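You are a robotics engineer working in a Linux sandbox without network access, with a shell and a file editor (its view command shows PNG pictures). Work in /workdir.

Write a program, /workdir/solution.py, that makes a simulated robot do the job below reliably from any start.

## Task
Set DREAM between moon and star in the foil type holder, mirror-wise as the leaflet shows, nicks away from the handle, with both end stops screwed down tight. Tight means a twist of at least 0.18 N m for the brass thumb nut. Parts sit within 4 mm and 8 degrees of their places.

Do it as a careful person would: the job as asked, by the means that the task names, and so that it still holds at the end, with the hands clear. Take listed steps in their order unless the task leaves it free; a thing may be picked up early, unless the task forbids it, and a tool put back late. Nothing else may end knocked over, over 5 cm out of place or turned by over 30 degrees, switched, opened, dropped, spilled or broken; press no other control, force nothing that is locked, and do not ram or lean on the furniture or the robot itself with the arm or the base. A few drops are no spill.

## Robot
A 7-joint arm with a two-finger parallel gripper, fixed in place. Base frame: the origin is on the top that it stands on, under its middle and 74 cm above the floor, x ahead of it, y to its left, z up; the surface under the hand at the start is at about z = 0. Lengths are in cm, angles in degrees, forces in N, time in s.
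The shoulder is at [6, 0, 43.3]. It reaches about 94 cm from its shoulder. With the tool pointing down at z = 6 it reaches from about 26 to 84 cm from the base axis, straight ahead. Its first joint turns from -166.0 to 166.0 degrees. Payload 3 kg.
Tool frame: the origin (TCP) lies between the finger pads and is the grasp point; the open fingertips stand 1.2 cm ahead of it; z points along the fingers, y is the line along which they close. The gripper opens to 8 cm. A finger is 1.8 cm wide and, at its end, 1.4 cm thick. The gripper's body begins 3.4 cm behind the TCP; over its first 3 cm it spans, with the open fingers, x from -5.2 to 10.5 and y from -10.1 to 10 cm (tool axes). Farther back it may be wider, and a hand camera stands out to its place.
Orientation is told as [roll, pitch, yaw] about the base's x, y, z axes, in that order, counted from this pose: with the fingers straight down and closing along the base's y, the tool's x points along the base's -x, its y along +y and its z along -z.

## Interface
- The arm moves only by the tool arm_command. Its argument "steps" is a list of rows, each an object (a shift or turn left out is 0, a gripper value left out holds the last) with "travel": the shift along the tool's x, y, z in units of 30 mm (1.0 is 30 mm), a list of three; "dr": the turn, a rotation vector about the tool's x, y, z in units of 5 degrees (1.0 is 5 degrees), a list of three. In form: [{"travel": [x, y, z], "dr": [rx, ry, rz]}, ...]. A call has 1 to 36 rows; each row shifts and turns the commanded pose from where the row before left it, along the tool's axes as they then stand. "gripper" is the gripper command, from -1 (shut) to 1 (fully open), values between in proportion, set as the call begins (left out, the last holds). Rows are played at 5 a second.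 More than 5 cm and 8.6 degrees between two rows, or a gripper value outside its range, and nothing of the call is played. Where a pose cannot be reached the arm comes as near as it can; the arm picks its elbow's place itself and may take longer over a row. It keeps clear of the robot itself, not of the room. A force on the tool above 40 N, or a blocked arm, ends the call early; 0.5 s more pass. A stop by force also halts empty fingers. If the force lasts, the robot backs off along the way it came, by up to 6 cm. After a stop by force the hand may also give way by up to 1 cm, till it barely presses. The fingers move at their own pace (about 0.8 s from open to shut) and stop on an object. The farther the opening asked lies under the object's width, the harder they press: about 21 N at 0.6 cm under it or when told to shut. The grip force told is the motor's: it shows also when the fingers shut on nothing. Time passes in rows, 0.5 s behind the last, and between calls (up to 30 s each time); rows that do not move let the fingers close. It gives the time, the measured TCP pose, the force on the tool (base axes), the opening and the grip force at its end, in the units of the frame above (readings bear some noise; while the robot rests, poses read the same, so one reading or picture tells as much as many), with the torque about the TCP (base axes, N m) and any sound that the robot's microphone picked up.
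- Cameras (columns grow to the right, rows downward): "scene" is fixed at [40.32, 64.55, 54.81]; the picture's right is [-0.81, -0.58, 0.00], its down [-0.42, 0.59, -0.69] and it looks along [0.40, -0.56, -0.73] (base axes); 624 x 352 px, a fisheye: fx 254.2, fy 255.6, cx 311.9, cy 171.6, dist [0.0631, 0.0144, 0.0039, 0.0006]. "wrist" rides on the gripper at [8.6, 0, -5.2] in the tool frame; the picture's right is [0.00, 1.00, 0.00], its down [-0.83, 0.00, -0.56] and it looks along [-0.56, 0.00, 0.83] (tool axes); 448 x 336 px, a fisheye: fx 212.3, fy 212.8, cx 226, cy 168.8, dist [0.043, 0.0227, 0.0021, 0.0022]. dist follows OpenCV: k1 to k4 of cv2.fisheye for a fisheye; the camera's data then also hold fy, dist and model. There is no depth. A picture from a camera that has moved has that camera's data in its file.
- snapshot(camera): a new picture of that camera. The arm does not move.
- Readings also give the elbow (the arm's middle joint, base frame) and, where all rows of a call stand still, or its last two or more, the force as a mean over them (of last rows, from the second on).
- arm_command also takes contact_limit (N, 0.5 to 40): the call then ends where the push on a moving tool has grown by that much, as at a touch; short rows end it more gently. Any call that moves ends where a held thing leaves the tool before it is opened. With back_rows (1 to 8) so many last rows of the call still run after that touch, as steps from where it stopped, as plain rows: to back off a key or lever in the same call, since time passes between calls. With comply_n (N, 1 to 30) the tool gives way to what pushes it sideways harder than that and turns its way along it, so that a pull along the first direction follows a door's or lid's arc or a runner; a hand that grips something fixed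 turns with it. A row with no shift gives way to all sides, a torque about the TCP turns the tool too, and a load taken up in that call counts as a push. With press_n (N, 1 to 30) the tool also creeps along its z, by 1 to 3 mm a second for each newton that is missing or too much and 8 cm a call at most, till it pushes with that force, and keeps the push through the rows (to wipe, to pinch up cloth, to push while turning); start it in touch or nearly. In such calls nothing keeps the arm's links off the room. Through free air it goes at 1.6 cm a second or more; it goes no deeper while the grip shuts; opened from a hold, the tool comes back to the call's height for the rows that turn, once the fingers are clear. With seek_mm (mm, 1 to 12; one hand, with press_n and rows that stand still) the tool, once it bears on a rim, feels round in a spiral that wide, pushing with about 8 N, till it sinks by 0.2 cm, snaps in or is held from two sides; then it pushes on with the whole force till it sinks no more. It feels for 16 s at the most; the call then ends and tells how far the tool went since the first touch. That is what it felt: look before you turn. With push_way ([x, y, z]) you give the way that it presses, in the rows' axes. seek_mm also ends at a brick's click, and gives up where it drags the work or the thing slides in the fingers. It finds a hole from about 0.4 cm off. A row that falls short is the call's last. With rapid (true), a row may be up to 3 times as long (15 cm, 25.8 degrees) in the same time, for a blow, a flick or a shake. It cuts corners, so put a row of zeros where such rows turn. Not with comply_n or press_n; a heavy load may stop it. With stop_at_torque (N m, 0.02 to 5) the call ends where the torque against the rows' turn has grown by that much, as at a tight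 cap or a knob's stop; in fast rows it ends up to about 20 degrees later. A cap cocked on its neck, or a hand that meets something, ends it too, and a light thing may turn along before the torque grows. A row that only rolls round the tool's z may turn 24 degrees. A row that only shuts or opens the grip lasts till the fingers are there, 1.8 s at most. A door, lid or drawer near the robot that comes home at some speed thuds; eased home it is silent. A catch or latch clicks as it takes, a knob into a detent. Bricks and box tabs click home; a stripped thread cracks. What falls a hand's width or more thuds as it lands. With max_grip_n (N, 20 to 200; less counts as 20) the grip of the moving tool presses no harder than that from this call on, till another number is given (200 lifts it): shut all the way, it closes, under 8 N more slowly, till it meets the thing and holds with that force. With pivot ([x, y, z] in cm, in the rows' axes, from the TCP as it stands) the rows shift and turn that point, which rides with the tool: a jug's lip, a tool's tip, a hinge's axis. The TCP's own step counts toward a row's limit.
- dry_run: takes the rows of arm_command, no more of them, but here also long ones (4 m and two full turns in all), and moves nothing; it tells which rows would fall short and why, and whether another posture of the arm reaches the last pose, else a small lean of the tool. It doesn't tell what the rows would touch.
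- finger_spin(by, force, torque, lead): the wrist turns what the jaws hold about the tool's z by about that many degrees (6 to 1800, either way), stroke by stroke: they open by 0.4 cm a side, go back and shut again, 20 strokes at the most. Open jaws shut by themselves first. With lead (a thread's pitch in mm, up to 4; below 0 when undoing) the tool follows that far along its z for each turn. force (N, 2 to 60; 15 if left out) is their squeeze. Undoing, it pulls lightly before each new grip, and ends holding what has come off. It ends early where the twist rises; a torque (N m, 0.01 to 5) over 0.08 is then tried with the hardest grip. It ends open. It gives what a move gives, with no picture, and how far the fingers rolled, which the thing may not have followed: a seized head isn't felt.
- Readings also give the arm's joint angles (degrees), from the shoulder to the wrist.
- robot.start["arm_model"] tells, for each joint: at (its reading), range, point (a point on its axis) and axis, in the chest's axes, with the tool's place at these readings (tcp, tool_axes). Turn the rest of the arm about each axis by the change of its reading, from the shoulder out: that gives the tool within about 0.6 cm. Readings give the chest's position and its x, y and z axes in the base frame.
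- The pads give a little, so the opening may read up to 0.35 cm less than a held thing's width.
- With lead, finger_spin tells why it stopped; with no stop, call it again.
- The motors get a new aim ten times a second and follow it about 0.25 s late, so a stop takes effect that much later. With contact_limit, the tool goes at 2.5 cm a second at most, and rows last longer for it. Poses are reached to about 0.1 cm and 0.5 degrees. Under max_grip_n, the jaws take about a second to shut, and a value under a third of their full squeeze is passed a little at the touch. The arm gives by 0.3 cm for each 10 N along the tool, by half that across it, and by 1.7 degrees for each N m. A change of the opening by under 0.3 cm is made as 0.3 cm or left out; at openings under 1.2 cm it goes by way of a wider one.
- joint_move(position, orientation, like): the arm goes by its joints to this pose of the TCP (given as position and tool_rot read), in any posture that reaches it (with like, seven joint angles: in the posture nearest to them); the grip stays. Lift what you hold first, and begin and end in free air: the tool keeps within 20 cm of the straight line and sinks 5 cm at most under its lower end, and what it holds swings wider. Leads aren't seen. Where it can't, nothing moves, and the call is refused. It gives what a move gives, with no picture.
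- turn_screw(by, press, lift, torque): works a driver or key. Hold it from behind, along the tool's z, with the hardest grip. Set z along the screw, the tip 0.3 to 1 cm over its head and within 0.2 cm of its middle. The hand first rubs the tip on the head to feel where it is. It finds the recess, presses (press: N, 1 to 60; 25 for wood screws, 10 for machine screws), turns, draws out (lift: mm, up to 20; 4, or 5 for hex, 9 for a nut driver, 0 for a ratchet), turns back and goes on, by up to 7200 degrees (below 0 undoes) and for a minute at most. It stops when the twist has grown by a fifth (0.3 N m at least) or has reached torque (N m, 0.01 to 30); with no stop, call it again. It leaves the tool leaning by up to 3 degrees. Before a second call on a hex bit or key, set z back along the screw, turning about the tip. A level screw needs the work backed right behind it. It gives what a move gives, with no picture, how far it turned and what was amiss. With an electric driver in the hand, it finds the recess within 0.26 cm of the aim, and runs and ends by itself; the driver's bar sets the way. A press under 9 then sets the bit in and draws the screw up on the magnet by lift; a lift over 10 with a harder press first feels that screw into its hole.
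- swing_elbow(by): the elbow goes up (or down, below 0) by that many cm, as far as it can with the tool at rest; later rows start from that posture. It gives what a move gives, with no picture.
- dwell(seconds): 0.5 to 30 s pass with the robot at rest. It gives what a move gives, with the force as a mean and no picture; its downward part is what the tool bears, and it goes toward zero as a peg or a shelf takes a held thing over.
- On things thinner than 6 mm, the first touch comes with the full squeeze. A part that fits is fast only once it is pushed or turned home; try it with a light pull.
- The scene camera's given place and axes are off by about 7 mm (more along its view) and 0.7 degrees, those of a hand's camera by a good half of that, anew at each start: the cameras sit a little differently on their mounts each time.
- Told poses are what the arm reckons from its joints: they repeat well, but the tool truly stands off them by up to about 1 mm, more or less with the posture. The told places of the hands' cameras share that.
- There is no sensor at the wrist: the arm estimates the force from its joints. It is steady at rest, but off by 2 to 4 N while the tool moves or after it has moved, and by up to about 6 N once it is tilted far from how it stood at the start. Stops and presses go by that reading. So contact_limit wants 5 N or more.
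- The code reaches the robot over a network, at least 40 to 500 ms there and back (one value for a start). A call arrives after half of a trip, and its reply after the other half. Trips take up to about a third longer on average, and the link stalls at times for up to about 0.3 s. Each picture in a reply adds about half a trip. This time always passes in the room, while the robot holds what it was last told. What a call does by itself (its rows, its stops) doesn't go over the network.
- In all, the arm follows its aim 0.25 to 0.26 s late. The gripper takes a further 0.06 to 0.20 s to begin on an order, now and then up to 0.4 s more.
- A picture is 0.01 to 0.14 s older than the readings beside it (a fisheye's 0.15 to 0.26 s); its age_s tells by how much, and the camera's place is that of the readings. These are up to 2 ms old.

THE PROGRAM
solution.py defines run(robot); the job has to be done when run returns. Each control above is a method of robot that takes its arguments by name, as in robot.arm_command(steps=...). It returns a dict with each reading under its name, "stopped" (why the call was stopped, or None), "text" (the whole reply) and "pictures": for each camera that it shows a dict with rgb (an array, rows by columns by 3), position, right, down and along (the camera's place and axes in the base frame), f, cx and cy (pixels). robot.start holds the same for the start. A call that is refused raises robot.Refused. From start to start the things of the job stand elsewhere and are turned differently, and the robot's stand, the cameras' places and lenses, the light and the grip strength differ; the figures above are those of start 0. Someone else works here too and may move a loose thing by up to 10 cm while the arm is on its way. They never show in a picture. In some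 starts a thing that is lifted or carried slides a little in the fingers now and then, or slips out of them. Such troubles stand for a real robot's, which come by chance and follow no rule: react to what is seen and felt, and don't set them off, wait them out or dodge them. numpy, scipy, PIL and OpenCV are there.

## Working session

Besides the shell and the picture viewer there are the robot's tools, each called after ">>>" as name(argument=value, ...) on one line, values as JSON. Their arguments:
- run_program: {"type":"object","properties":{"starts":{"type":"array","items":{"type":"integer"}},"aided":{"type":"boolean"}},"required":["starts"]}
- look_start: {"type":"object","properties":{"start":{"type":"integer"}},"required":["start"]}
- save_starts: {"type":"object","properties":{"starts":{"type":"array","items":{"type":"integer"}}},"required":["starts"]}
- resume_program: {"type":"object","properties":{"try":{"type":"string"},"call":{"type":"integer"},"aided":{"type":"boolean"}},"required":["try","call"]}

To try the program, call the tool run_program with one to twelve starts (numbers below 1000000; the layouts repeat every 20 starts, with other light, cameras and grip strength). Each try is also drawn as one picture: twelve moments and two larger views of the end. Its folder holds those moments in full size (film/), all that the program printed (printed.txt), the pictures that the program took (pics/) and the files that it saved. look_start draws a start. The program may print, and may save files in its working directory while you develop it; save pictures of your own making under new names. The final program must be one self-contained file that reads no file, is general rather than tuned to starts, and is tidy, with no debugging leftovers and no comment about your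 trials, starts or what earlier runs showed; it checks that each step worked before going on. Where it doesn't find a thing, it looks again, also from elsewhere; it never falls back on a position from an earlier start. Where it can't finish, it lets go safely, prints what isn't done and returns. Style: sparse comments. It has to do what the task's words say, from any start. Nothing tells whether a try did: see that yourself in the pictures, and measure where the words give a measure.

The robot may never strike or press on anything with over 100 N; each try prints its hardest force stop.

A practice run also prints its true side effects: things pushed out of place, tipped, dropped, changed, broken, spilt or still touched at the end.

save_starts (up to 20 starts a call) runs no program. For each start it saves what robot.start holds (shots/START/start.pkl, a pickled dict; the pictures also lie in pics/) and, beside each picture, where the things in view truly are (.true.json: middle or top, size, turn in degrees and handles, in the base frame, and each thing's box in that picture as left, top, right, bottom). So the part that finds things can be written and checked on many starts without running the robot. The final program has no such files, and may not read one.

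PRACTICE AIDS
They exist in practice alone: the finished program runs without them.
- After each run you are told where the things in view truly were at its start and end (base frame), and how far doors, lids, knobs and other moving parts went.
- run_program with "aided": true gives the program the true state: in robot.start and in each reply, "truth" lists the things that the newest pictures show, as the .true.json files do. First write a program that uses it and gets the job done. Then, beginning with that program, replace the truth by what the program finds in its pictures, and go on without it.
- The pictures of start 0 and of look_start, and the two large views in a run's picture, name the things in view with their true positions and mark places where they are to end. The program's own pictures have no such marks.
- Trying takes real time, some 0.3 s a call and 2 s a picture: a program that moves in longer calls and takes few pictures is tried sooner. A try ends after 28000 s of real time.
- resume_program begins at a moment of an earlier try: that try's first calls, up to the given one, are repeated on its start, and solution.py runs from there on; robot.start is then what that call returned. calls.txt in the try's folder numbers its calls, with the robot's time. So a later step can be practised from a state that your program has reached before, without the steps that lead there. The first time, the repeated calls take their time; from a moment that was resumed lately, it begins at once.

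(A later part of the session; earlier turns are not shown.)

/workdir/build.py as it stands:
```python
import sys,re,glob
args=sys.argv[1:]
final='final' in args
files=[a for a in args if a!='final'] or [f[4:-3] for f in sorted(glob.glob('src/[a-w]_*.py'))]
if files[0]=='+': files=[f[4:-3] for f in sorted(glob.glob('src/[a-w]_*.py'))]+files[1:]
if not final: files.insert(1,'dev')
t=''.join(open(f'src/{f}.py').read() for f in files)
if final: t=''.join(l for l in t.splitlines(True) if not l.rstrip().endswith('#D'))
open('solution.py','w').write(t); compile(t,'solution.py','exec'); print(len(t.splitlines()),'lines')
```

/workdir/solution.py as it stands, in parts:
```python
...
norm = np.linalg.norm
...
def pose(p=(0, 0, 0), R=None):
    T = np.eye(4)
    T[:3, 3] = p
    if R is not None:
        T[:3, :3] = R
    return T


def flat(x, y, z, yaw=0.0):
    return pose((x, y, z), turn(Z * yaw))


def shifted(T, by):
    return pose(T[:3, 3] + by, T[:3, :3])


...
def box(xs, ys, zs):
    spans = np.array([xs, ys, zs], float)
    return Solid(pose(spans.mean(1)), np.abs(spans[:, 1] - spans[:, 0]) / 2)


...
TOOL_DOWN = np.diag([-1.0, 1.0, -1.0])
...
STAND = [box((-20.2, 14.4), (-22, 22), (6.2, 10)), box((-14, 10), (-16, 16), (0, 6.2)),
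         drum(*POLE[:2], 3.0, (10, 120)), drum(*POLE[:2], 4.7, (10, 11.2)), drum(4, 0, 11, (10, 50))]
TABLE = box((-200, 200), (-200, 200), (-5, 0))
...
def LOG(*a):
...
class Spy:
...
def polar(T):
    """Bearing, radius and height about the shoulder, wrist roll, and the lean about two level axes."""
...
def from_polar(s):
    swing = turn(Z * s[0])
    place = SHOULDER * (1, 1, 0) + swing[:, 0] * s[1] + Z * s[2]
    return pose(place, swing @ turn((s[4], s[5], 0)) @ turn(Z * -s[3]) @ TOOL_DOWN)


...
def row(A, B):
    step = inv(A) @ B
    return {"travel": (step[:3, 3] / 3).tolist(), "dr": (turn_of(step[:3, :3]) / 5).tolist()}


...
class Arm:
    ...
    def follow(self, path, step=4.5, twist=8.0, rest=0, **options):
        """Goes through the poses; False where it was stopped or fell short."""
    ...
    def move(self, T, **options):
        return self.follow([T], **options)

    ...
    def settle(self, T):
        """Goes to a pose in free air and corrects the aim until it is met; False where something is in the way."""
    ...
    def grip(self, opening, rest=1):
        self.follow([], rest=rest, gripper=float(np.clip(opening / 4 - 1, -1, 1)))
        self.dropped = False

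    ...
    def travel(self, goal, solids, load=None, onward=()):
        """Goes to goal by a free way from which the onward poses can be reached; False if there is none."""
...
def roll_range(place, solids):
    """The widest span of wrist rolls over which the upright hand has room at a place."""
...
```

View /workdir/runs/032_start174/film.png

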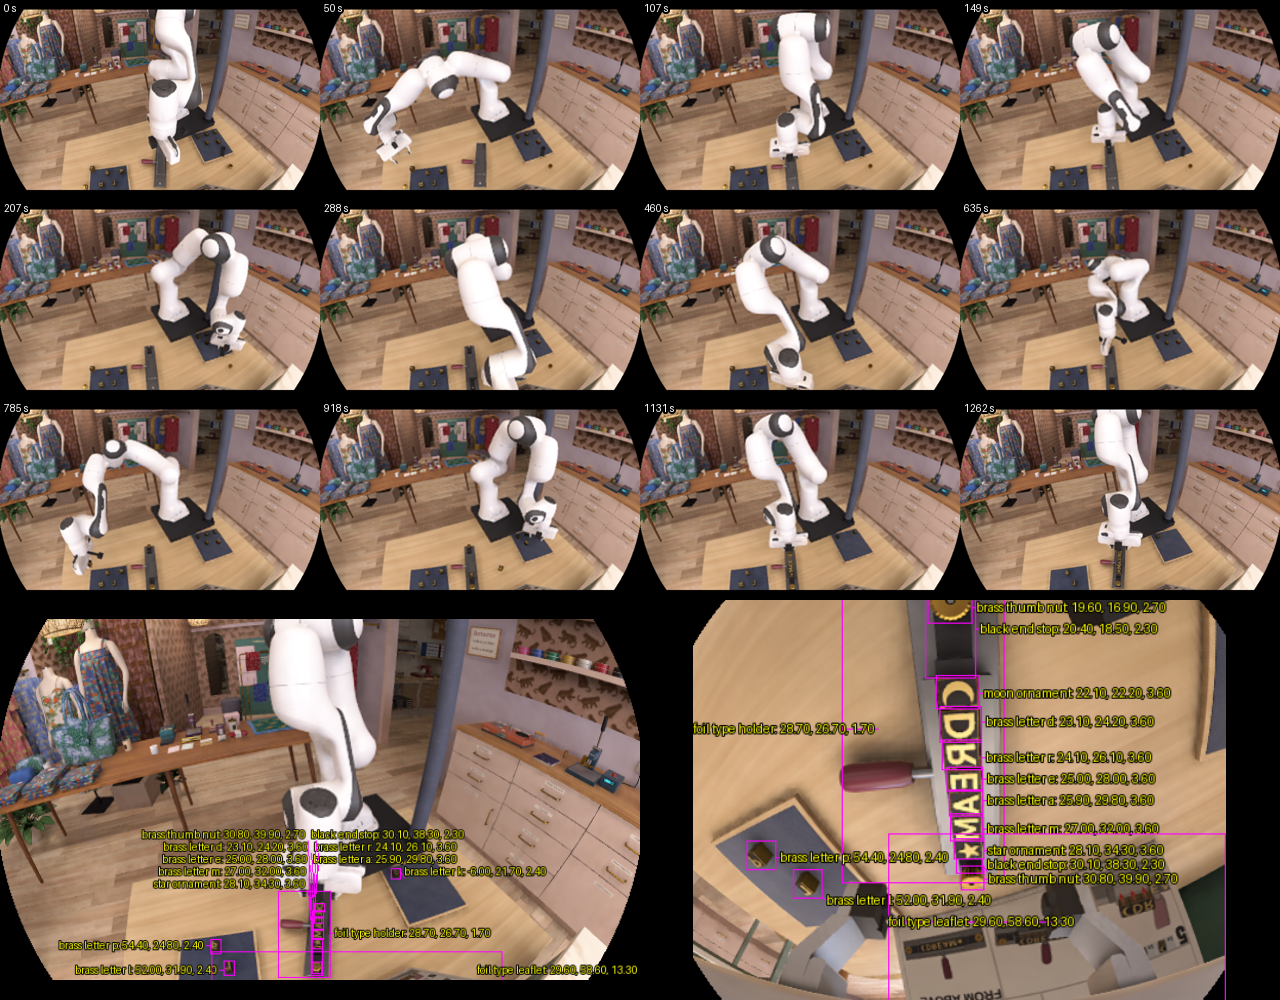

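```bash
cd /workdir && cat > src/x_tight.py <<'EOF'


def run(robot):
    arm = Arm(robot)
    def nuts():
        return [t for t in robot.snapshot(camera='wrist')['truth'] if 'nut' in t['name']]
    ns = nuts() + [t for t in robot.snapshot(camera='scene')['truth'] if 'nut' in t['name']]
    ns = list({round(t['centre'][0]): t for t in ns}.values())
    for n in ns:
        p = np.array(n['centre'], float)
        def yaw():
            t = [t for t in nuts() if norm(np.array(t['centre']) - p) < 2]
            return t[0]['yaw'] if t else np.nan
        low, high = roll_range(p + Z * 0.75, STAND + [TABLE])
        def up(z, roll):
            return from_polar(np.r_[polar(pose(p, TOOL_DOWN))[:2], z, roll, 0, 0])
        r0 = (low + high) / 2 + 25
        arm.grip(3.8)
        arm.travel(up(12, r0), STAND + [box((-200, 200), (-200, 200), (0, 6))])
        arm.settle(up(6, r0)); y0 = yaw()
        arm.move(shifted(arm.aim, Z * (p[2] + 0.75 - 6))); arm.grip(0)
        def roll(a):
            k = int(np.ceil(abs(a) / 4))
            arm.follow([arm.aim @ flat(0, 0, 0, a * (i + 1) / k) for i in range(k)])
        roll(-62)
        data = []
        for i in range(24):
            roll(3)
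            data.append(((y0 - yaw() + 180) % 360 - 180, arm.reply['torque'][2]))
        LOG('nut', p, y0, arm.reply['grip_force'], np.array(data).T)
        arm.grip(3.8); arm.move(shifted(arm.aim, Z * 9))
EOF
python3 build.py + x_tight; for r in 031_start228 031_start230 032_start174; do tail -1 runs/$r/calls.txt; done
```

```text
2269 lines
756 1238.5 s arm_command
917 1649.8 s arm_command
857 1261.6 s arm_command
```

>>> resume_program(try="031_start228", call=756, aided=true)

```text
start 228: the program ran to its end; ended at 1333 s after 124 calls; force stops 0; side effects: none; picture: runs/033_start228/film.png
truly, at the start (base frame, cm): foil type holder middle [33.0, 30.0, 1.7], turned 0.0 degrees; star ornament middle [63.2, 17.3, 1.2], turned -87.0 degrees; brass letter m middle [-3.2, 30.7, 2.4], turned 179.0 degrees; brass letter a middle [57.0, 25.5, 2.4], turned -6.0 degrees; brass letter e middle [2.4, 31.2, 2.4], turned -104.0 degrees; brass letter r middle [-7.1, 24.3, 2.4], turned -10.0 degrees; brass letter d middle [67.5, 32.2, 2.4], turned -84.0 degrees; moon ornament middle [-0.1, 23.8, 2.4], turned 83.0 degrees; black end stop middle [-6.1, 40.1, 2.5], turned 114.0 degrees; black end stop middle [59.2, 40.0, 2.5], turned 0.0 degrees; brass thumb nut middle [-2.6, 48.5, 1.0], turned -154.0 degrees; brass thumb nut middle [77.8, 43.7, 1.0], turned -71.0 degrees; brass letter p middle [64.0, 25.5, 2.4], turned -3.0 degrees; brass letter l middle [60.5, 32.2, 2.4], turned -177.0 degrees; second type board middle [64.0, 33.0, 0.6], turned 0.0 degrees
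truly, at the end (base frame, cm): foil type holder middle [35.5, 32.7, 1.7], turned 0.0 degrees; star ornament middle [28.8, 28.8, 3.6], turned -1.0 degrees; brass letter m middle [31.4, 28.8, 3.6], turned 0.0 degrees; brass letter a middle [33.9, 28.8, 3.6], turned -1.0 degrees; brass letter e middle [36.1, 28.8, 3.6], turned -1.0 degrees; brass letter r middle [38.0, 28.8, 3.6], turned 0.0 degrees; brass letter d middle [40.2, 28.7, 3.6], turned -1.0 degrees; moon ornament middle [42.3, 28.7, 3.6], turned -1.0 degrees; black end stop middle [24.4, 29.0, 2.3], turned 179.0 degrees; black end stop middle [46.5, 28.6, 2.3], turned 0.0 degrees; brass thumb nut middle [22.7, 28.9, 2.7], turned 168.0 degrees; brass thumb nut middle [48.2, 28.7, 2.7], turned 26.0 degrees; brass letter l middle [60.5, 32.2, 2.4], turned -177.0 degrees; brass letter p middle [64.0, 25.5, 2.4], turned -3.0 degrees; second type board middle [64.0, 33.0, 0.6], turned 0.0 degrees; foil type leaflet middle [36.2, 60.0, 13.3], turned 0.0 degrees
```

```bash
cd /workdir && grep " nut \[" runs/033_start228/log.txt; grep "stroke" runs/031_start228/log.txt | grep -v "stroke 0"
```

```text
0|1 nut [22.7,28.9,2.7] 169.00 21.90 [[-45.0,-42.0,-39.0,-36.0,-33.0,-30.0,-27.0,-24.0,-21.0,-18.0,-15.0,-12.0,-10.0,-7.0,-5.0,-2.0,0.0,0.0,0.0,1.0,1.0,1.0,1.0,1.0],[0.12,0.04,0.09,0.08,0.1,0.09,0.13,0.11,0.11,0.05,0.01,-0.03,-0.06,0.14,0.11,0.3,0.4,0.21,0.21,0.21,0.17,0.19,0.12,0.19]]
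0|2 nut [48.2,28.7,2.7] 27.00 21.60 [[-40.0,-37.0,-34.0,-31.0,-28.0,-25.0,-22.0,-19.0,-16.0,-13.0,-11.0,-8.0,-5.0,-3.0,-1.0,0.0,1.0,1.0,1.0,1.0,1.0,1.0,1.0,1.0],[0.05,0.08,0.11,0.24,0.11,0.13,0.08,0.19,0.3,0.32,0.3,0.34,0.44,0.45,0.47,0.37,0.32,0.23,0.33,0.18,0.15,0.11,0.09,0.12]]
230|48   stroke 1 35.28 0.33 0.02 2160
308|51   stroke 1 114.11 0.33 0.16 100.16
320|52   stroke 1 20.20 0.33 -0.05 -58.65
326|52   stroke 2 1.54 0.33 0.15 -78.85
332|52   stroke 3 0.48 0.33 0.23 -80.40
438|60   stroke 1 105.31 0.33 0.00 79.79
444|60   stroke 2 2.07 0.33 0.16 -25.53
456|61   stroke 1 18.23 0.33 -0.07 -72.00
462|61   stroke 2 0.57 0.21 0.07 -90.22
468|61   stroke 3 0.19 0.21 -0.07 -90.79
```

```bash
cd /workdir && python3 build.py final && md5sum solution.py && cp solution.py final_2.py && grep -nE "LOG|#D|Spy|pickle|open\(|truth|__import__" solution.py; awk 'length>130' solution.py | wc -l; python3 -m pyflakes solution.py 2>&1 | head; grep -n "#" solution.py | grep -v -- "-----" | cut -c1-170
```

```text
2167 lines
f9cd2fe041095392394a658987f0b0d7  solution.py
0
python3.13: No module named pyflakes
469:# Width of each piece of type, and the outlines of its face with the nick toward -y.
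493:# Parts have their origin in the middle of their body; the holder has its own under the channel, its handle toward +y.
1087:        # The block's flanks mirror the bench and bear a brass plate.
1802:    # ---- the holder's place
1853:    # ---- fitting the parts
2003:            # The twist reading is noisy: short of the thread's end it takes more stops in a row to be believed.
2011:            # Well past the thread's end the fingers are slipping: ask only for what their grip can give.
```

>>> run_program(starts=[240,241,242,243,244,245,246,247,248,249])

```text
start 240: the program ran to its end; ended at 1242 s after 856 calls; force stops 0; side effects: none; picture: runs/034_start240/film.png
truly, at the start (base frame, cm): foil type holder middle [33.0, 30.0, 1.7], turned 0.0 degrees; star ornament middle [70.0, 16.2, 1.2], turned -69.0 degrees; brass letter m middle [-0.4, 31.6, 2.4], turned -180.0 degrees; brass letter a middle [57.2, 27.2, 2.4], turned -11.0 degrees; brass letter e middle [6.6, 31.2, 2.4], turned 3.0 degrees; brass letter r middle [-4.2, 25.1, 2.4], turned -9.0 degrees; brass letter d middle [66.7, 32.6, 2.4], turned -170.0 degrees; moon ornament middle [2.8, 24.7, 2.4], turned 84.0 degrees; black end stop middle [-2.7, 42.2, 2.5], turned 45.0 degrees; black end stop middle [60.7, 41.5, 2.5], turned -5.0 degrees; brass thumb nut middle [8.1, 42.7, 2.2], turned 110.0 degrees; brass thumb nut middle [77.5, 27.4, 1.3], turned 82.0 degrees; foil type leaflet middle [33.0, 60.0, 13.3], turned 0.0 degrees; brass letter k middle [9.8, 24.3, 2.4], turned -3.0 degrees; first type board middle [3.2, 32.2, 0.6], turned -3.0 degrees
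truly, at the end (base frame, cm): foil type holder middle [33.4, 30.3, 1.7], turned 1.0 degrees; star ornament middle [26.8, 26.4, 3.6], turned 0.0 degrees; brass letter m middle [29.4, 26.4, 3.6], turned 1.0 degrees; brass letter a middle [31.8, 26.5, 3.6], turned 1.0 degrees; brass letter e middle [34.0, 26.5, 3.6], turned 1.0 degrees; brass letter r middle [36.0, 26.5, 3.6], turned 1.0 degrees; brass letter d middle [38.2, 26.5, 3.6], turned 1.0 degrees; moon ornament middle [40.3, 26.6, 3.6], turned 0.0 degrees; black end stop middle [22.4, 26.4, 2.3], turned -180.0 degrees; black end stop middle [44.5, 26.6, 2.3], turned 0.0 degrees; brass thumb nut middle [20.7, 26.3, 2.7], turned 161.0 degrees; brass thumb nut middle [46.2, 26.6, 2.7], turned -98.0 degrees; brass letter k middle [9.8, 24.3, 2.4], turned -3.0 degrees; brass letter l middle [61.2, 33.6, 2.4], turned 178.0 degrees; brass letter p middle [64.1, 26.6, 2.4], turned -8.0 degrees; foil type leaflet middle [33.0, 60.0, 13.3], turned 0.0 degrees
Looking again: the nut slipped out of the fingers.
Looking again: the E slipped out of the fingers.
Looking again: the D slipped out of the fingers.

start 241: the program ran to its end; ended at 2132 s after 2724 calls; force stops 3, the hardest at 44 N; side effects: none; picture: runs/034_start241/film.png
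truly, at the start (base frame, cm): foil type holder middle [18.0, 30.0, 1.7], turned 0.0 degrees; star ornament middle [61.1, 22.9, 1.2], turned 46.0 degrees; brass letter m middle [-15.6, 30.3, 2.4], turned -162.0 degrees; brass letter a middle [41.0, 26.3, 2.4], turned -19.0 degrees; brass letter e middle [-8.9, 32.2, 2.4], turned 21.0 degrees; brass letter r middle [-17.3, 23.0, 2.4], turned 9.0 degrees; brass letter d middle [49.7, 31.3, 2.4], turned -7.0 degrees; moon ornament middle [-10.5, 24.8, 2.4], turned 102.0 degrees; black end stop middle [-18.9, 37.5, 2.5], turned 15.0 degrees; black end stop middle [46.3, 40.0, 2.5], turned -13.0 degrees; brass thumb nut middle [-9.3, 47.6, 1.3], turned -164.0 degrees; brass thumb nut middle [45.3, 47.0, 1.3], turned 169.0 degrees; foil type leaflet middle [17.1, 59.0, 13.3], turned 1.0 degrees; brass letter l middle [45.9, 32.1, 2.4], turned 170.0 degrees; second type board middle [49.5, 32.1, 0.6], turned -13.0 degrees; brass letter p middle [47.8, 24.8, 2.4], turned -16.0 degrees
truly, at the end (base frame, cm): foil type holder middle [17.7, 37.6, 1.7], turned 1.0 degrees; star ornament middle [11.2, 33.6, 3.6], turned 1.0 degrees; brass letter m middle [13.7, 33.6, 3.6], turned 1.0 degrees; brass letter a middle [16.2, 33.7, 3.6], turned 1.0 degrees; brass letter e middle [18.3, 33.7, 3.6], turned 1.0 degrees; brass letter r middle [-17.3, 23.0, 2.4], turned 9.0 degrees; brass letter d middle [49.7, 31.3, 2.4], turned -7.0 degrees; moon ornament middle [-10.5, 24.8, 2.4], turned 102.0 degrees; black end stop middle [6.7, 33.6, 2.3], turned -179.0 degrees; black end stop middle [28.8, 34.0, 2.3], turned 2.0 degrees; brass thumb nut middle [5.0, 33.5, 2.7], turned 35.0 degrees; brass thumb nut middle [30.5, 34.0,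 2.7], turned -10.0 degrees; first type board middle [-12.5, 32.0, 0.6], turned 15.0 degrees; brass letter k middle [-3.8, 26.6, 2.4], turned 15.0 degrees; foil type leaflet middle [17.1, 59.0, 13.3], turned 1.0 degrees
Not done: moon, D, R (the arm cannot look round).

start 242: the program ran to its end; ended at 1289 s after 798 calls; force stops 0; side effects: none; picture: runs/034_start242/film.png
truly, at the start (base frame, cm): foil type holder middle [33.0, 30.0, 1.7], turned 0.0 degrees; star ornament middle [70.5, 15.5, 1.2], turned 172.0 degrees; brass letter m middle [-1.2, 32.8, 2.4], turned 176.0 degrees; brass letter a middle [62.7, 21.0, 2.4], turned -1.0 degrees; brass letter e middle [5.8, 32.0, 2.4], turned -1.0 degrees; brass letter r middle [-5.4, 26.6, 2.4], turned -13.0 degrees; brass letter d middle [72.6, 28.6, 2.4], turned -79.0 degrees; moon ornament middle [1.5, 25.8, 2.4], turned 80.0 degrees; black end stop middle [-3.1, 39.8, 2.5], turned 86.0 degrees; black end stop middle [64.5, 35.7, 2.5], turned 80.0 degrees; brass thumb nut middle [-9.5, 42.0, 1.0], turned 93.0 degrees; brass thumb nut middle [63.2, 47.6, 1.0], turned 126.0 degrees; dollar coin middle [8.0, 79.0, 18.1], turned -90.0 degrees; foil type leaflet middle [38.2, 56.6, 13.3], turned -1.0 degrees; dollar coin middle [8.0, 85.0, 18.1], turned -90.0 degrees; banded goose print bed socks middle [21.0, 87.0, 19.8], turned -90.0 degrees
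truly, at the end (base frame, cm): foil type holder middle [33.5, 30.2, 1.7], turned 0.0 degrees; star ornament middle [26.9, 26.2, 3.6], turned 0.0 degrees; brass letter m middle [29.4, 26.2, 3.6], turned 0.0 degrees; brass letter a middle [31.9, 26.2, 3.6], turned 0.0 degrees; brass letter e middle [34.0, 26.2, 3.6], turned 0.0 degrees; brass letter r middle [36.0, 26.2, 3.6], turned 0.0 degrees; brass letter d middle [38.3, 26.3, 3.6], turned 0.0 degrees; moon ornament middle [40.3, 26.3, 3.6], turned 0.0 degrees; black end stop middle [22.5, 26.3, 2.3], turned 180.0 degrees; black end stop middle [44.6, 26.2, 2.3], turned 0.0 degrees; brass thumb nut middle [20.8, 26.3, 2.7], turned 100.0 degrees; brass thumb nut middle [46.3, 26.3, 2.7], turned -30.0 degrees; brass letter k middle [8.5, 24.9, 2.4], turned -7.0 degrees; foil type leaflet middle [38.2, 56.6, 13.3], turned -1.0 degrees; brass letter l middle [65.6, 28.0, 2.4], turned -172.0 degrees; first type board middle [2.4, 33.2, 0.6], turned -7.0 degrees

start 243: the program ran to its end; ended at 1698 s after 1008 calls; force stops 1, the hardest at 40 N; side effects: none; picture: runs/034_start243/film.png
truly, at the start (base frame, cm): foil type holder middle [28.0, 30.0, 1.7], turned 0.0 degrees; star ornament middle [44.6, 24.2, 1.2], turned 143.0 degrees; brass letter m middle [-7.6, 30.1, 2.4], turned 177.0 degrees; brass letter a middle [51.4, 23.7, 2.4], turned -6.0 degrees; brass letter e middle [-0.7, 29.4, 2.4], turned 0.0 degrees; brass letter r middle [-11.8, 23.8, 2.4], turned -12.0 degrees; brass letter d middle [61.8, 30.5, 2.4], turned -84.0 degrees; moon ornament middle [-4.8, 23.1, 2.4], turned 81.0 degrees; black end stop middle [-8.1, 38.0, 2.5], turned -6.0 degrees; black end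 stop middle [50.1, 40.0, 2.5], turned 127.0 degrees; brass thumb nut middle [-12.2, 48.0, 1.0], turned -141.0 degrees; brass thumb nut middle [49.3, 28.4, 2.2], turned 82.0 degrees; dollar coin middle [3.0, 79.0, 18.1], turned -90.0 degrees; foil type leaflet middle [32.1, 58.2, 13.3], turned 3.0 degrees; dollar coin middle [3.0, 85.0, 18.1], turned -90.0 degrees; banded goose print bed socks middle [16.0, 87.0, 19.8], turned -90.0 degrees
truly, at the end (base frame, cm): foil type holder middle [28.0, 30.4, 1.7], turned 0.0 degrees; star ornament middle [21.3, 26.5, 3.6], turned 0.0 degrees; brass letter m middle [23.8, 26.5, 3.6], turned 0.0 degrees; brass letter a middle [26.3, 26.5, 3.6], turned 0.0 degrees; brass letter e middle [28.5, 26.6, 3.6], turned 0.0 degrees; brass letter r middle [30.5, 26.5, 3.6], turned 0.0 degrees; brass letter d middle [32.8, 26.6, 3.6], turned 0.0 degrees; moon ornament middle [34.8, 26.6, 3.6], turned 0.0 degrees; black end stop middle [16.9, 26.5, 2.3], turned 180.0 degrees; black end stop middle [39.0, 26.6, 2.3], turned 0.0 degrees; brass thumb nut middle [15.2, 26.5, 2.7], turned -173.0 degrees; brass thumb nut middle [40.7, 26.5, 2.7], turned 22.0 degrees; brass letter k middle [2.2, 22.4, 2.4], turned -6.0 degrees; brass letter l middle [54.8, 30.4, 2.4], turned -177.0 degrees; foil type leaflet middle [32.1, 58.2, 13.3], turned 3.0 degrees; first type board middle [-4.1, 30.6, 0.6], turned -6.0 degrees
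Looking again: the star slipped out of the fingers.
Looking again: the star slipped out of the fingers.
Looking again: the R slipped out of the fingers.
Looking again: the R slipped out of the fingers.

start 244: the program ran to its end; ended at 1165 s after 708 calls; force stops 1, the hardest at 40 N; side effects: none; picture: runs/034_start244/film.png
truly, at the start (base frame, cm): foil type holder middle [18.0, 30.0, 1.7], turned 0.0 degrees; star ornament middle [38.2, 19.6, 1.2], turned 178.0 degrees; brass letter m middle [-15.8, 30.4, 2.4], turned -172.0 degrees; brass letter a middle [43.7, 27.5, 2.4], turned 115.0 degrees; brass letter e middle [-7.8, 33.0, 2.4], turned 59.0 degrees; brass letter r middle [-18.7, 23.4, 2.4], turned -1.0 degrees; brass letter d middle [54.4, 34.1, 2.4], turned -105.0 degrees; moon ornament middle [-11.7, 24.1, 2.4], turned 92.0 degrees; black end stop middle [-19.8, 36.7, 2.5], turned 141.0 degrees; black end stop middle [44.2, 40.0, 2.5], turned 0.0 degrees; brass thumb nut middle [-11.3, 39.0, 2.2], turned 152.0 degrees; brass thumb nut middle [45.2, 47.3, 1.0], turned 9.0 degrees; foil type leaflet middle [13.8, 58.9, 13.3], turned 2.0 degrees; brass letter l middle [45.5, 32.2, 2.4], turned -177.0 degrees; second type board middle [49.0, 33.0, 0.6], turned 0.0 degrees; brass letter p middle [49.0, 25.5, 2.4], turned -3.0 degrees
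truly, at the end (base frame, cm): foil type holder middle [18.3, 30.4, 1.7], turned -1.0 degrees; star ornament middle [11.6, 26.6, 3.6], turned -1.0 degrees; brass letter m middle [14.2, 26.6, 3.6], turned -1.0 degrees; brass letter a middle [16.7, 26.6, 3.6], turned -1.0 degrees; brass letter e middle [18.8, 26.5, 3.6], turned -1.0 degrees; brass letter r middle [20.8, 26.5, 3.6], turned -1.0 degrees; brass letter d middle [23.0, 26.4, 3.6], turned -1.0 degrees; moon ornament middle [25.1, 26.4, 3.6], turned -1.0 degrees; black end stop middle [7.2, 26.6, 2.3], turned 179.0 degrees; black end stop middle [29.3, 26.4, 2.3], turned 0.0 degrees; brass thumb nut middle [5.5, 26.7, 2.7], turned 106.0 degrees; brass thumb nut middle [31.0, 26.4, 2.7], turned -106.0 degrees; brass letter k middle [-4.8, 24.7, 2.4], turned 5.0 degrees; foil type leaflet middle [13.8, 58.9, 13.3], turned 2.0 degrees; brass letter l middle [45.5, 32.2, 2.4], turned -177.0 degrees; first type board middle [-12.4, 31.5, 0.6], turned 5.0 degrees

start 245: the program ran to its end; ended at 1398 s after 782 calls; force stops 0; side effects: none; picture: runs/034_start245/film.png
truly, at the start (base frame, cm): foil type holder middle [-1.4, 33.9, 1.7], turned 45.0 degrees; star ornament middle [23.2, 39.1, 1.2], turned -83.0 degrees; brass letter m middle [-29.1, 9.4, 2.4], turned -128.0 degrees; brass letter a middle [20.6, 45.7, 2.4], turned 41.0 degrees; brass letter e middle [-24.5, 14.7, 2.4], turned 55.0 degrees; brass letter r middle [-26.4, 2.4, 2.4], turned 43.0 degrees; brass letter d middle [22.9, 58.0, 2.4], turned -37.0 degrees; black end stop middle [-37.0, 11.2, 2.5], turned 179.0 degrees; black end stop middle [11.6, 57.3, 2.5], turned 47.0 degrees; brass thumb nut middle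 [-35.4, 24.0, 1.3], turned -130.0 degrees; brass thumb nut middle [2.7, 64.6, 1.0], turned -14.0 degrees; brass letter l middle [18.1, 52.9, 2.4], turned -130.0 degrees; second type board middle [20.0, 56.0, 0.6], turned 47.0 degrees; brass letter p middle [25.4, 50.8, 2.4], turned 44.0 degrees; foil type leaflet middle [-21.0, 53.6, 13.3], turned 45.0 degrees
truly, at the end (base frame, cm): foil type holder middle [-1.0, 35.0, 1.7], turned 39.0 degrees; star ornament middle [-3.6, 27.8, 3.6], turned 39.0 degrees; brass letter m middle [-1.7, 29.4, 3.6], turned 39.0 degrees; brass letter a middle [0.2, 31.0, 3.6], turned 39.0 degrees; brass letter e middle [2.0, 32.4, 3.6], turned 39.0 degrees; brass letter r middle [3.5, 33.6, 3.6], turned 39.0 degrees; brass letter d middle [5.2, 35.0, 3.6], turned 39.0 degrees; moon ornament middle [6.8, 36.3, 3.6], turned 39.0 degrees; black end stop middle [-7.1, 25.1, 2.3], turned -140.0 degrees; black end stop middle [10.0, 38.9, 2.3], turned 39.0 degrees; brass thumb nut middle [-8.4, 23.9, 2.7], turned 7.0 degrees; brass thumb nut middle [11.4, 40.0, 2.7], turned -30.0 degrees; brass letter l middle [18.1, 52.9, 2.4], turned -130.0 degrees; brass letter p middle [25.4, 50.8, 2.4], turned 44.0 degrees; foil type leaflet middle [-21.0, 53.6, 13.3], turned 45.0 degrees; second type board middle [20.0, 56.0, 0.6], turned 47.0 degrees

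start 246: the program ran to its end; ended at 1450 s after 864 calls; force stops 0; side effects: none; picture: runs/034_start246/film.png
truly, at the start (base frame, cm): foil type holder middle [28.0, 30.0, 1.7], turned 0.0 degrees; star ornament middle [54.5, 16.5, 1.2], turned -59.0 degrees; brass letter m middle [-7.8, 29.7, 2.4], turned -27.0 degrees; brass letter a middle [58.8, 24.1, 2.4], turned 147.0 degrees; brass letter e middle [-2.5, 28.8, 2.4], turned -1.0 degrees; brass letter r middle [-13.8, 23.5, 2.4], turned -13.0 degrees; brass letter d middle [65.0, 31.0, 2.4], turned -80.0 degrees; moon ornament middle [-6.8, 22.6, 2.4], turned 80.0 degrees; black end stop middle [-9.2, 39.7, 2.5], turned 139.0 degrees; black end stop middle [59.2, 39.2, 2.5], turned 1.0 degrees; brass thumb nut middle [-3.0, 35.1, 2.2], turned -26.0 degrees; brass thumb nut middle [56.5, 30.3, 2.2], turned -158.0 degrees; brass letter p middle [64.3, 24.9, 2.4], turned -2.0 degrees; brass letter l middle [60.7, 31.5, 2.4], turned -176.0 degrees
truly, at the end (base frame, cm): foil type holder middle [28.2, 30.3, 1.7], turned 0.0 degrees; star ornament middle [21.5, 26.4, 3.6], turned 0.0 degrees; brass letter m middle [24.1, 26.4, 3.6], turned 0.0 degrees; brass letter a middle [26.7, 26.4, 3.6], turned 0.0 degrees; brass letter e middle [28.8, 26.5, 3.6], turned 0.0 degrees; brass letter r middle [30.8, 26.5, 3.6], turned 0.0 degrees; brass letter d middle [33.1, 26.5, 3.6], turned 0.0 degrees; moon ornament middle [35.1, 26.5, 3.6], turned 0.0 degrees; black end stop middle [17.1, 26.4, 2.3], turned -180.0 degrees; black end stop middle [39.2, 26.5, 2.3], turned 0.0 degrees; brass thumb nut middle [15.4, 26.4, 2.7], turned -121.0 degrees; brass thumb nut middle [40.9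, 26.4, 2.7], turned -145.0 degrees; foil type leaflet middle [27.1, 56.9, 13.3], turned 1.0 degrees; brass letter k middle [0.1, 21.7, 2.4], turned -7.0 degrees; brass letter l middle [60.7, 31.5, 2.4], turned -176.0 degrees; brass letter p middle [64.3, 24.9, 2.4], turned -2.0 degrees
Looking again: the A slipped out of the fingers.
Looking again: the E slipped out of the fingers.

start 247: the program ran to its end; ended at 1262 s after 830 calls; force stops 0; side effects: none; picture: runs/034_start247/film.png
truly, at the start (base frame, cm): foil type holder middle [43.0, 30.0, 1.7], turned 0.0 degrees; star ornament middle [79.6, 15.5, 1.2], turned -154.0 degrees; brass letter m middle [8.9, 30.4, 2.4], turned 178.0 degrees; brass letter a middle [68.2, 25.0, 2.4], turned 2.0 degrees; brass letter e middle [15.9, 29.8, 2.4], turned 1.0 degrees; brass letter r middle [4.9, 24.0, 2.4], turned -11.0 degrees; brass letter d middle [77.6, 33.2, 2.4], turned -76.0 degrees; moon ornament middle [11.8, 23.4, 2.4], turned 82.0 degrees; black end stop middle [8.2, 38.3, 2.5], turned -5.0 degrees; black end stop middle [65.4, 40.2, 2.5], turned -141.0 degrees; brass thumb nut middle [1.0, 45.1, 1.0], turned -147.0 degrees; brass thumb nut middle [76.6, 44.9, 2.2], turned 150.0 degrees; foil type leaflet middle [41.9, 60.1, 13.3], turned 1.0 degrees; brass letter k middle [18.8, 22.9, 2.4], turned -5.0 degrees; first type board middle [12.4, 30.9, 0.6], turned -5.0 degrees
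truly, at the end (base frame, cm): foil type holder middle [43.0, 30.1, 1.7], turned -1.0 degrees; star ornament middle [36.4, 26.3, 3.6], turned -1.0 degrees; brass letter m middle [38.9, 26.2, 3.6], turned -1.0 degrees; brass letter a middle [41.4, 26.2, 3.6], turned -1.0 degrees; brass letter e middle [43.6, 26.2, 3.6], turned -1.0 degrees; brass letter r middle [45.6, 26.2, 3.6], turned 0.0 degrees; brass letter d middle [47.7, 26.1, 3.6], turned -1.0 degrees; moon ornament middle [49.8, 26.1, 3.6], turned -1.0 degrees; black end stop middle [32.0, 26.2, 2.3], turned 180.0 degrees; black end stop middle [54.0, 26.1, 2.3], turned 0.0 degrees; brass thumb nut middle [30.2, 26.3, 2.7], turned 66.0 degrees; brass thumb nut middle [55.7, 26.0, 2.7], turned 43.0 degrees; brass letter k middle [18.8, 22.9, 2.4], turned -5.0 degrees; first type board middle [12.4, 30.9, 0.6], turned -5.0 degrees; foil type leaflet middle [41.9, 60.1, 13.3], turned 1.0 degrees; brass letter l middle [70.7, 32.2, 2.4], turned -169.0 degrees
Looking again: the E slipped out of the fingers.
Looking again: the D slipped out of the fingers.
Looking again: the R slipped out of the fingers.

start 248: the program ran to its end; ended at 1954 s after 1153 calls; force stops 1, the hardest at 40 N; side effects: none; picture: runs/034_start248/film.png
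truly, at the start (base frame, cm): foil type holder middle [33.0, 30.0, 1.7], turned 0.0 degrees; star ornament middle [63.2, 17.3, 1.2], turned -87.0 degrees; brass letter m middle [-3.2, 30.7, 2.4], turned 179.0 degrees; brass letter a middle [57.0, 25.5, 2.4], turned -6.0 degrees; brass letter e middle [2.4, 31.2, 2.4], turned -104.0 degrees; brass letter r middle [-7.1, 24.3, 2.4], turned -10.0 degrees; brass letter d middle [67.5, 32.2, 2.4], turned -84.0 degrees; moon ornament middle [-0.1, 23.8, 2.4], turned 83.0 degrees; black end stop middle [-6.1, 40.1, 2.5], turned 114.0 degrees; black end stop middle [59.2, 40.0, 2.5], turned 0.0 degrees; brass thumb nut middle [-2.6, 48.5, 1.0], turned -154.0 degrees; brass thumb nut middle [77.8, 43.7, 1.0], turned -71.0 degrees; brass letter l middle [60.5, 32.2, 2.4], turned -177.0 degrees; brass letter p middle [64.0, 25.5, 2.4], turned -3.0 degrees; second type board middle [64.0, 33.0, 0.6], turned 0.0 degrees; foil type leaflet middle [36.2, 60.0, 13.3], turned 0.0 degrees
truly, at the end (base frame, cm): foil type holder middle [34.7, 31.6, 1.7], turned -1.0 degrees; star ornament middle [28.0, 27.8, 3.6], turned -1.0 degrees; brass letter m middle [30.6, 27.8, 3.6], turned -1.0 degrees; brass letter a middle [33.1, 27.8, 3.6], turned -1.0 degrees; brass letter e middle [35.3, 27.7, 3.6], turned -2.0 degrees; brass letter r middle [37.3, 27.7, 3.6], turned -1.0 degrees; brass letter d middle [39.5, 27.7, 3.6], turned -1.0 degrees; moon ornament middle [41.6, 27.7, 3.6], turned -1.0 degrees; black end stop middle [23.6, 27.9, 2.3], turned 179.0 degrees; black end stop middle [45.7, 27.6, 2.3], turned 0.0 degrees; brass thumb nut middle [21.9, 27.8, 2.7], turned 161.0 degrees; brass thumb nut middle [47.4, 27.6,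 2.7], turned 138.0 degrees; foil type leaflet middle [36.2, 60.0, 13.3], turned 0.0 degrees; first type board middle [0.4, 31.3, 0.6], turned -4.0 degrees; brass letter l middle [60.5, 32.2, 2.4], turned -177.0 degrees; brass letter p middle [64.0, 25.5, 2.4], turned -3.0 degrees
Looking again: the stop slipped out of the fingers.
Looking again: the stop slipped out of the fingers.
Looking again: the nut slipped out of the fingers.
Looking again: the nut slipped out of the fingers.
Looking again: the M slipped out of the fingers.

start 249: the program ran to its end; ended at 1198 s after 762 calls; force stops 1, the hardest at 40 N; side effects: none; picture: runs/034_start249/film.png
truly, at the start (base frame, cm): foil type holder middle [33.0, 30.0, 1.7], turned 0.0 degrees; star ornament middle [56.0, 19.1, 1.2], turned -33.0 degrees; brass letter m middle [-3.6, 32.9, 2.4], turned -179.0 degrees; brass letter a middle [57.7, 26.0, 2.4], turned -9.0 degrees; brass letter e middle [3.4, 32.7, 2.4], turned 4.0 degrees; brass letter r middle [-7.3, 26.3, 2.4], turned -8.0 degrees; brass letter d middle [68.5, 32.2, 2.4], turned -87.0 degrees; moon ornament middle [-0.3, 26.1, 2.4], turned 85.0 degrees; black end stop middle [-7.2, 41.7, 2.5], turned -174.0 degrees; black end stop middle [60.6, 40.4, 2.5], turned -3.0 degrees; brass thumb nut middle [3.4, 40.9, 2.2], turned 64.0 degrees; brass thumb nut middle [76.4, 36.7, 2.2], turned 15.0 degrees; brass letter p middle [64.7, 25.6, 2.4], turned -6.0 degrees; brass letter l middle [61.5, 32.5, 2.4], turned -180.0 degrees; second type board middle [65.1, 33.1, 0.6], turned -3.0 degrees
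truly, at the end (base frame, cm): foil type holder middle [33.2, 30.4, 1.7], turned 0.0 degrees; star ornament middle [26.6, 26.5, 3.6], turned 0.0 degrees; brass letter m middle [29.2, 26.5, 3.6], turned 0.0 degrees; brass letter a middle [31.6, 26.5, 3.6], turned 0.0 degrees; brass letter e middle [33.7, 26.5, 3.6], turned 0.0 degrees; brass letter r middle [35.9, 26.6, 3.6], turned 0.0 degrees; brass letter d middle [38.1, 26.6, 3.6], turned 0.0 degrees; moon ornament middle [40.2, 26.6, 3.6], turned 0.0 degrees; black end stop middle [22.2, 26.6, 2.3], turned -179.0 degrees; black end stop middle [44.3, 26.6, 2.3], turned 0.0 degrees; brass thumb nut middle [20.5, 26.5, 2.7], turned 144.0 degrees; brass thumb nut middle [46.0, 26.5, 2.7], turned 116.0 degrees; brass letter l middle [61.5, 32.5, 2.4], turned -180.0 degrees; brass letter k middle [6.7, 25.9, 2.4], turned -2.0 degrees; foil type leaflet middle [32.4, 59.1, 13.3], turned 3.0 degrees; brass letter p middle [64.7, 25.6, 2.4], turned -6.0 degrees
```

```bash
cd /workdir; sed -n 175,270p src/d_arm.py; awk '{printf "%s ", $0; if (NR%1==0) print ""}' runs/034_start241/calls.txt | awk '{k=$4; if (k!=p) {if (p!="") print s, t, p, n; s=$1; t=$2; n=0}; n++; p=k} END {print s,t,p,n}' | awk '$3=="joint_move" || ($3=="dry_run" && $4>6)' | head -40
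```

```text
            return "refused"
        short = str(reply.get("would fall short") or "")
        if short: LOG('  dry', len(path), path[-1][:3, 3], short[:12], short[short.find('('):][:150])  #D
        return short

    def body(self, load):
        return np.vstack([HAND_POINTS, finger_points(self.opening)[::3]] + ([] if load is None else [load]))

    def routes(self, start, goal, solids, load=None):
        """Ways round the robot that keep the hand and its load off the solids, shortest first."""
        body = self.body(load)
        ends = [(T, clearance(apply(T, body), solids) - 0.15) for T in (start, goal)]
        a, b = polar(start), polar(goal)
        weight = np.array([0.7, 1, 1.5, 0.12, 0.2, 0.2])
        rng = np.random.default_rng(0)
        ways = [[a, b]]
        for _ in range(160):
            height = max(a[2], b[2]) + rng.choice([0, 0, 2, 5, 10, 22])
            vias = []
            for share in np.sort(rng.choice([0, 0, 0.15, 0.5, 0.85, 1, 1], rng.integers(1, 4))):
                via = a + (b - a) * share
                via[1] += (rng.uniform(33, 46) - via[1]) * rng.choice([0, 0.5, 1])
                via[2] = min(height, 42)
                via[3] = a[3] + (b[3] - a[3]) * rng.choice([share, share, 0, 1])
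                via[4:] *= rng.choice([0, 1, 1])
                vias.append(via)
            ways.append([a, *vias, b])
        ways.sort(key=lambda w: norm(np.diff(w, axis=0) * weight, axis=1).sum() + len(w))

        def free(T):
            need = min([1.5] + [room + 0.15 * norm(T[:3, 3] - E[:3, 3]) for E, room in ends])
            return strain(T) < 1.15 and clearance(apply(T, body), solids, 1.6) >= need

        for way in ways:
            path = glide(way)
            if all(free(path[i]) for i in rng.permutation(len(path))):
                yield path

    def go_by_rows(self, goal, solids, load, onward=()):
        reasons = ""
        for path in itertools.islice(self.routes(self.aim, goal, solids, load), 0, 12, 4):
            if not (reason := self.hindrance(path + list(onward))):
                if self.follow(path, rest=2):
                    self.drop_offset()
                    return True
                if self.stopped:
                    raise Trouble(f"the arm {self.stopped}")
                self.cramped = True
                return False
            reasons += reason
        self.cramped = "at its end" in reasons or "another posture" in reasons
        return False

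    def go_by_joints(self, angles):
        T = self.joints.chain(angles)[0]
        turns = Rotation.from_matrix(T[:3, :3] @ TOOL_DOWN).as_euler("xyz", degrees=True)
        try:
            self.note(self.robot.joint_move(position=T[:3, 3].tolist(), orientation=turns.tolist(), like=angles.tolist()), True)
        except self.robot.Refused as e:  #D
            LOG('  refused', e); return False  #D
        except self.robot.Refused:
            return False
        LOG('  now', np.array(self.reply['joint angles']).round(), offset(self.T, T), self.stopped)  #D
        return not self.stopped

    def unwind(self, goal, last, solids, load):
        """Goes up, and there by the joints into the posture that suits the goal and the last pose after it."""
        angles, above = self.joints.best_posture(last), aloft(goal)
        if apart(self.joints.chain(angles)[0], last)[0] > 0.2:
            return False
        for T in [goal] + glide([polar(goal), polar(above)]):
            angles = self.joints.solve(T, angles)
        if not self.go_by_rows(aloft(self.T), solids, load):
            self.go_by_rows(shifted(self.T, Z * 8), solids, load)
        sweep = np.linspace(self.reply["joint angles"], angles, 29)
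        LOG('POSTURE', sweep[0].round(), angles.round())  #D
        if min(clearance(apply(self.joints.chain(a)[0], self.body(load)), solids, 5) for a in sweep) < 3:
            return False
        return self.go_by_joints(angles) or all(self.go_by_joints(a) for a in sweep[7::7])

    def travel(self, goal, solids, load=None, onward=()):
        """Goes to goal by a free way from which the onward poses can be reached; False if there is none."""
        wrist_flipped = abs(self.reply["joint angles"][4]) > 130
        self.cramped |= wrist_flipped and load is None
        arrived = not self.cramped and self.go_by_rows(goal, solids, load, onward)
        if not arrived and self.cramped:
            self.unwind(goal, [goal, *onward][-1], solids, load)
            arrived = self.go_by_rows(goal, solids, load, onward)
            self.cramped = False
        return arrived


772 1401.5 dry_run 7
780 1406.0 dry_run 579
1360 1620.0 dry_run 90
1451 1654.6 dry_run 90
1542 1688.7 dry_run 90
1633 1722.6 dry_run 90
1724 1756.4 dry_run 90
1815 1790.2 dry_run 90
1906 1824.0 dry_run 90
1997 1857.8 dry_run 90
2088 1891.6 dry_run 90
2179 1925.3 dry_run 90
2270 1959.7 dry_run 90
2361 1994.1 dry_run 90
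2452 2028.5 dry_run 90
2543 2063.1 dry_run 90
2634 2097.5 dry_run 90
```

View /workdir/runs/034_start241/film.png

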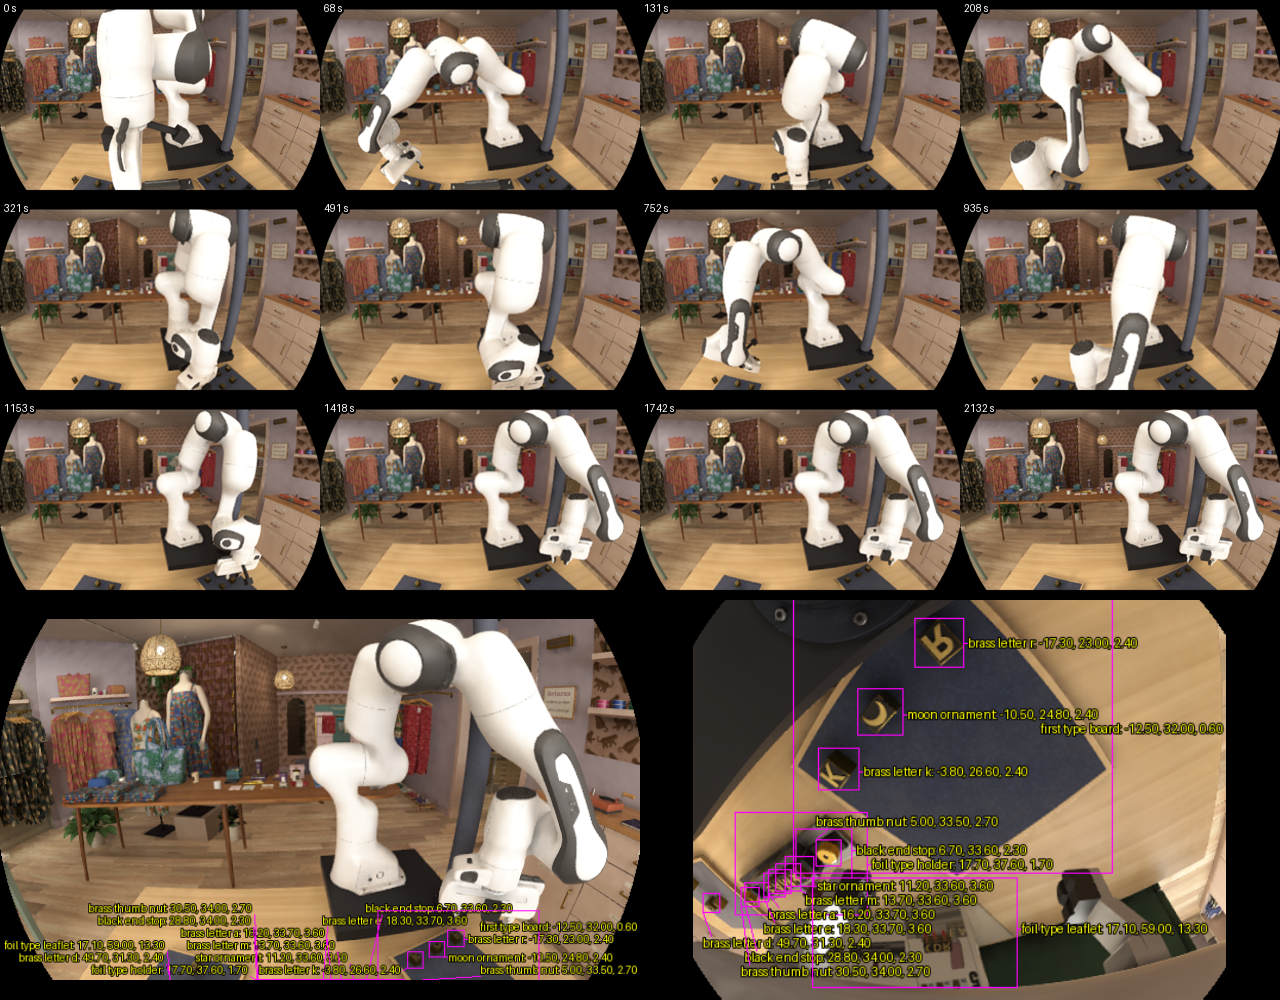

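```bash
cd /workdir && sed -n 745,782p runs/034_start241/calls.txt | awk '{printf "%s:%s:%s ", $1,$2,substr($4,1,4)}'; grep -c joint_move runs/034_start241/calls.txt; grep joint_move runs/034_start241/calls.txt | tr '\n' ' '; cat > src/x_stuck.py <<'EOF'


def run(robot):
    robot = Spy(robot)
    arm = Arm(robot)
    LOG(robot.start['text'][:900])
    LOG(np.array(arm.reply['joint angles']), arm.joints.low, arm.joints.high, polar(arm.T))
    solids = STAND + [box((-200, 200), (-200, 200), (0, 6))]
    for d in (X, -X, Y, -Y, Z, -Z):
        LOG(d, robot.dry_run(steps=[row(arm.T, shifted(arm.T, d * 5))])['text'][:420])
    LOG('travel', arm.travel(from_polar(np.r_[60, 40, 20, 0, 0, 0]), solids))
    LOG(np.array(arm.reply['joint angles']))
EOF
python3 build.py + x_stuck
```

```text
745:1355.2:dry_ 746:1356.8:arm_ 747:1357.2:snap 748:1358.8:arm_ 749:1360.0:arm_ 750:1361.1:arm_ 751:1361.6:dry_ 752:1363.8:arm_ 753:1364.2:snap 754:1365.0:dry_ 755:1369.9:arm_ 756:1370.2:snap 757:1371.8:dry_ 758:1378.5:arm_ 759:1378.8:snap 760:1382.1:dry_ 761:1384.7:arm_ 762:1385.0:snap 763:1386.8:dry_ 764:1392.2:arm_ 765:1392.5:snap 766:1393.9:dry_ 767:1394.2:dry_ 768:1394.6:dry_ 769:1395.0:dry_ 770:1399.0:arm_ 771:1399.3:snap 772:1401.5:dry_ 773:1401.9:dry_ 774:1402.3:dry_ 775:1402.7:dry_ 776:1403.1:dry_ 777:1403.4:dry_ 778:1403.8:dry_ 779:1405.6:arm_ 780:1406.0:dry_ 781:1406.4:dry_ 782:1406.8:dry_ 0
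2250 lines
```

>>> resume_program(try="034_start241", call=779)

```text
start 241: the program ran to its end; ended at 1415 s after 14 calls; force stops 3, the hardest at 44 N; side effects: none; picture: runs/035_start241/film.png
truly, at the start (base frame, cm): foil type holder middle [18.0, 30.0, 1.7], turned 0.0 degrees; star ornament middle [61.1, 22.9, 1.2], turned 46.0 degrees; brass letter m middle [-15.6, 30.3, 2.4], turned -162.0 degrees; brass letter a middle [41.0, 26.3, 2.4], turned -19.0 degrees; brass letter e middle [-8.9, 32.2, 2.4], turned 21.0 degrees; brass letter r middle [-17.3, 23.0, 2.4], turned 9.0 degrees; brass letter d middle [49.7, 31.3, 2.4], turned -7.0 degrees; moon ornament middle [-10.5, 24.8, 2.4], turned 102.0 degrees; black end stop middle [-18.9, 37.5, 2.5], turned 15.0 degrees; black end stop middle [46.3, 40.0, 2.5], turned -13.0 degrees; brass thumb nut middle [-9.3, 47.6, 1.3], turned -164.0 degrees; brass thumb nut middle [45.3, 47.0, 1.3], turned 169.0 degrees; foil type leaflet middle [17.1, 59.0, 13.3], turned 1.0 degrees; brass letter l middle [45.9, 32.1, 2.4], turned 170.0 degrees; second type board middle [49.5, 32.1, 0.6], turned -13.0 degrees; brass letter p middle [47.8, 24.8, 2.4], turned -16.0 degrees
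truly, at the end (base frame, cm): foil type holder middle [17.7, 37.6, 1.7], turned 1.0 degrees; star ornament middle [11.2, 33.6, 3.6], turned 1.0 degrees; brass letter m middle [13.7, 33.6, 3.6], turned 1.0 degrees; brass letter a middle [16.2, 33.7, 3.6], turned 1.0 degrees; brass letter e middle [18.3, 33.7, 3.6], turned 1.0 degrees; brass letter r middle [-17.3, 23.0, 2.4], turned 9.0 degrees; brass letter d middle [49.7, 31.3, 2.4], turned -7.0 degrees; moon ornament middle [-10.5, 24.8, 2.4], turned 102.0 degrees; black end stop middle [6.7, 33.6, 2.3], turned -179.0 degrees; black end stop middle [28.8, 34.0, 2.3], turned 2.0 degrees; brass thumb nut middle [5.0, 33.5, 2.7], turned 35.0 degrees; brass thumb nut middle [30.5, 34.0, 2.7], turned -10.0 degrees; brass letter l middle [45.9, 32.1, 2.4], turned 170.0 degrees; foil type leaflet middle [17.1, 59.0, 13.3], turned 1.0 degrees; brass letter p middle [47.8, 24.8, 2.4], turned -16.0 degrees; second type board middle [49.5, 32.1, 0.6], turned -13.0 degrees
```

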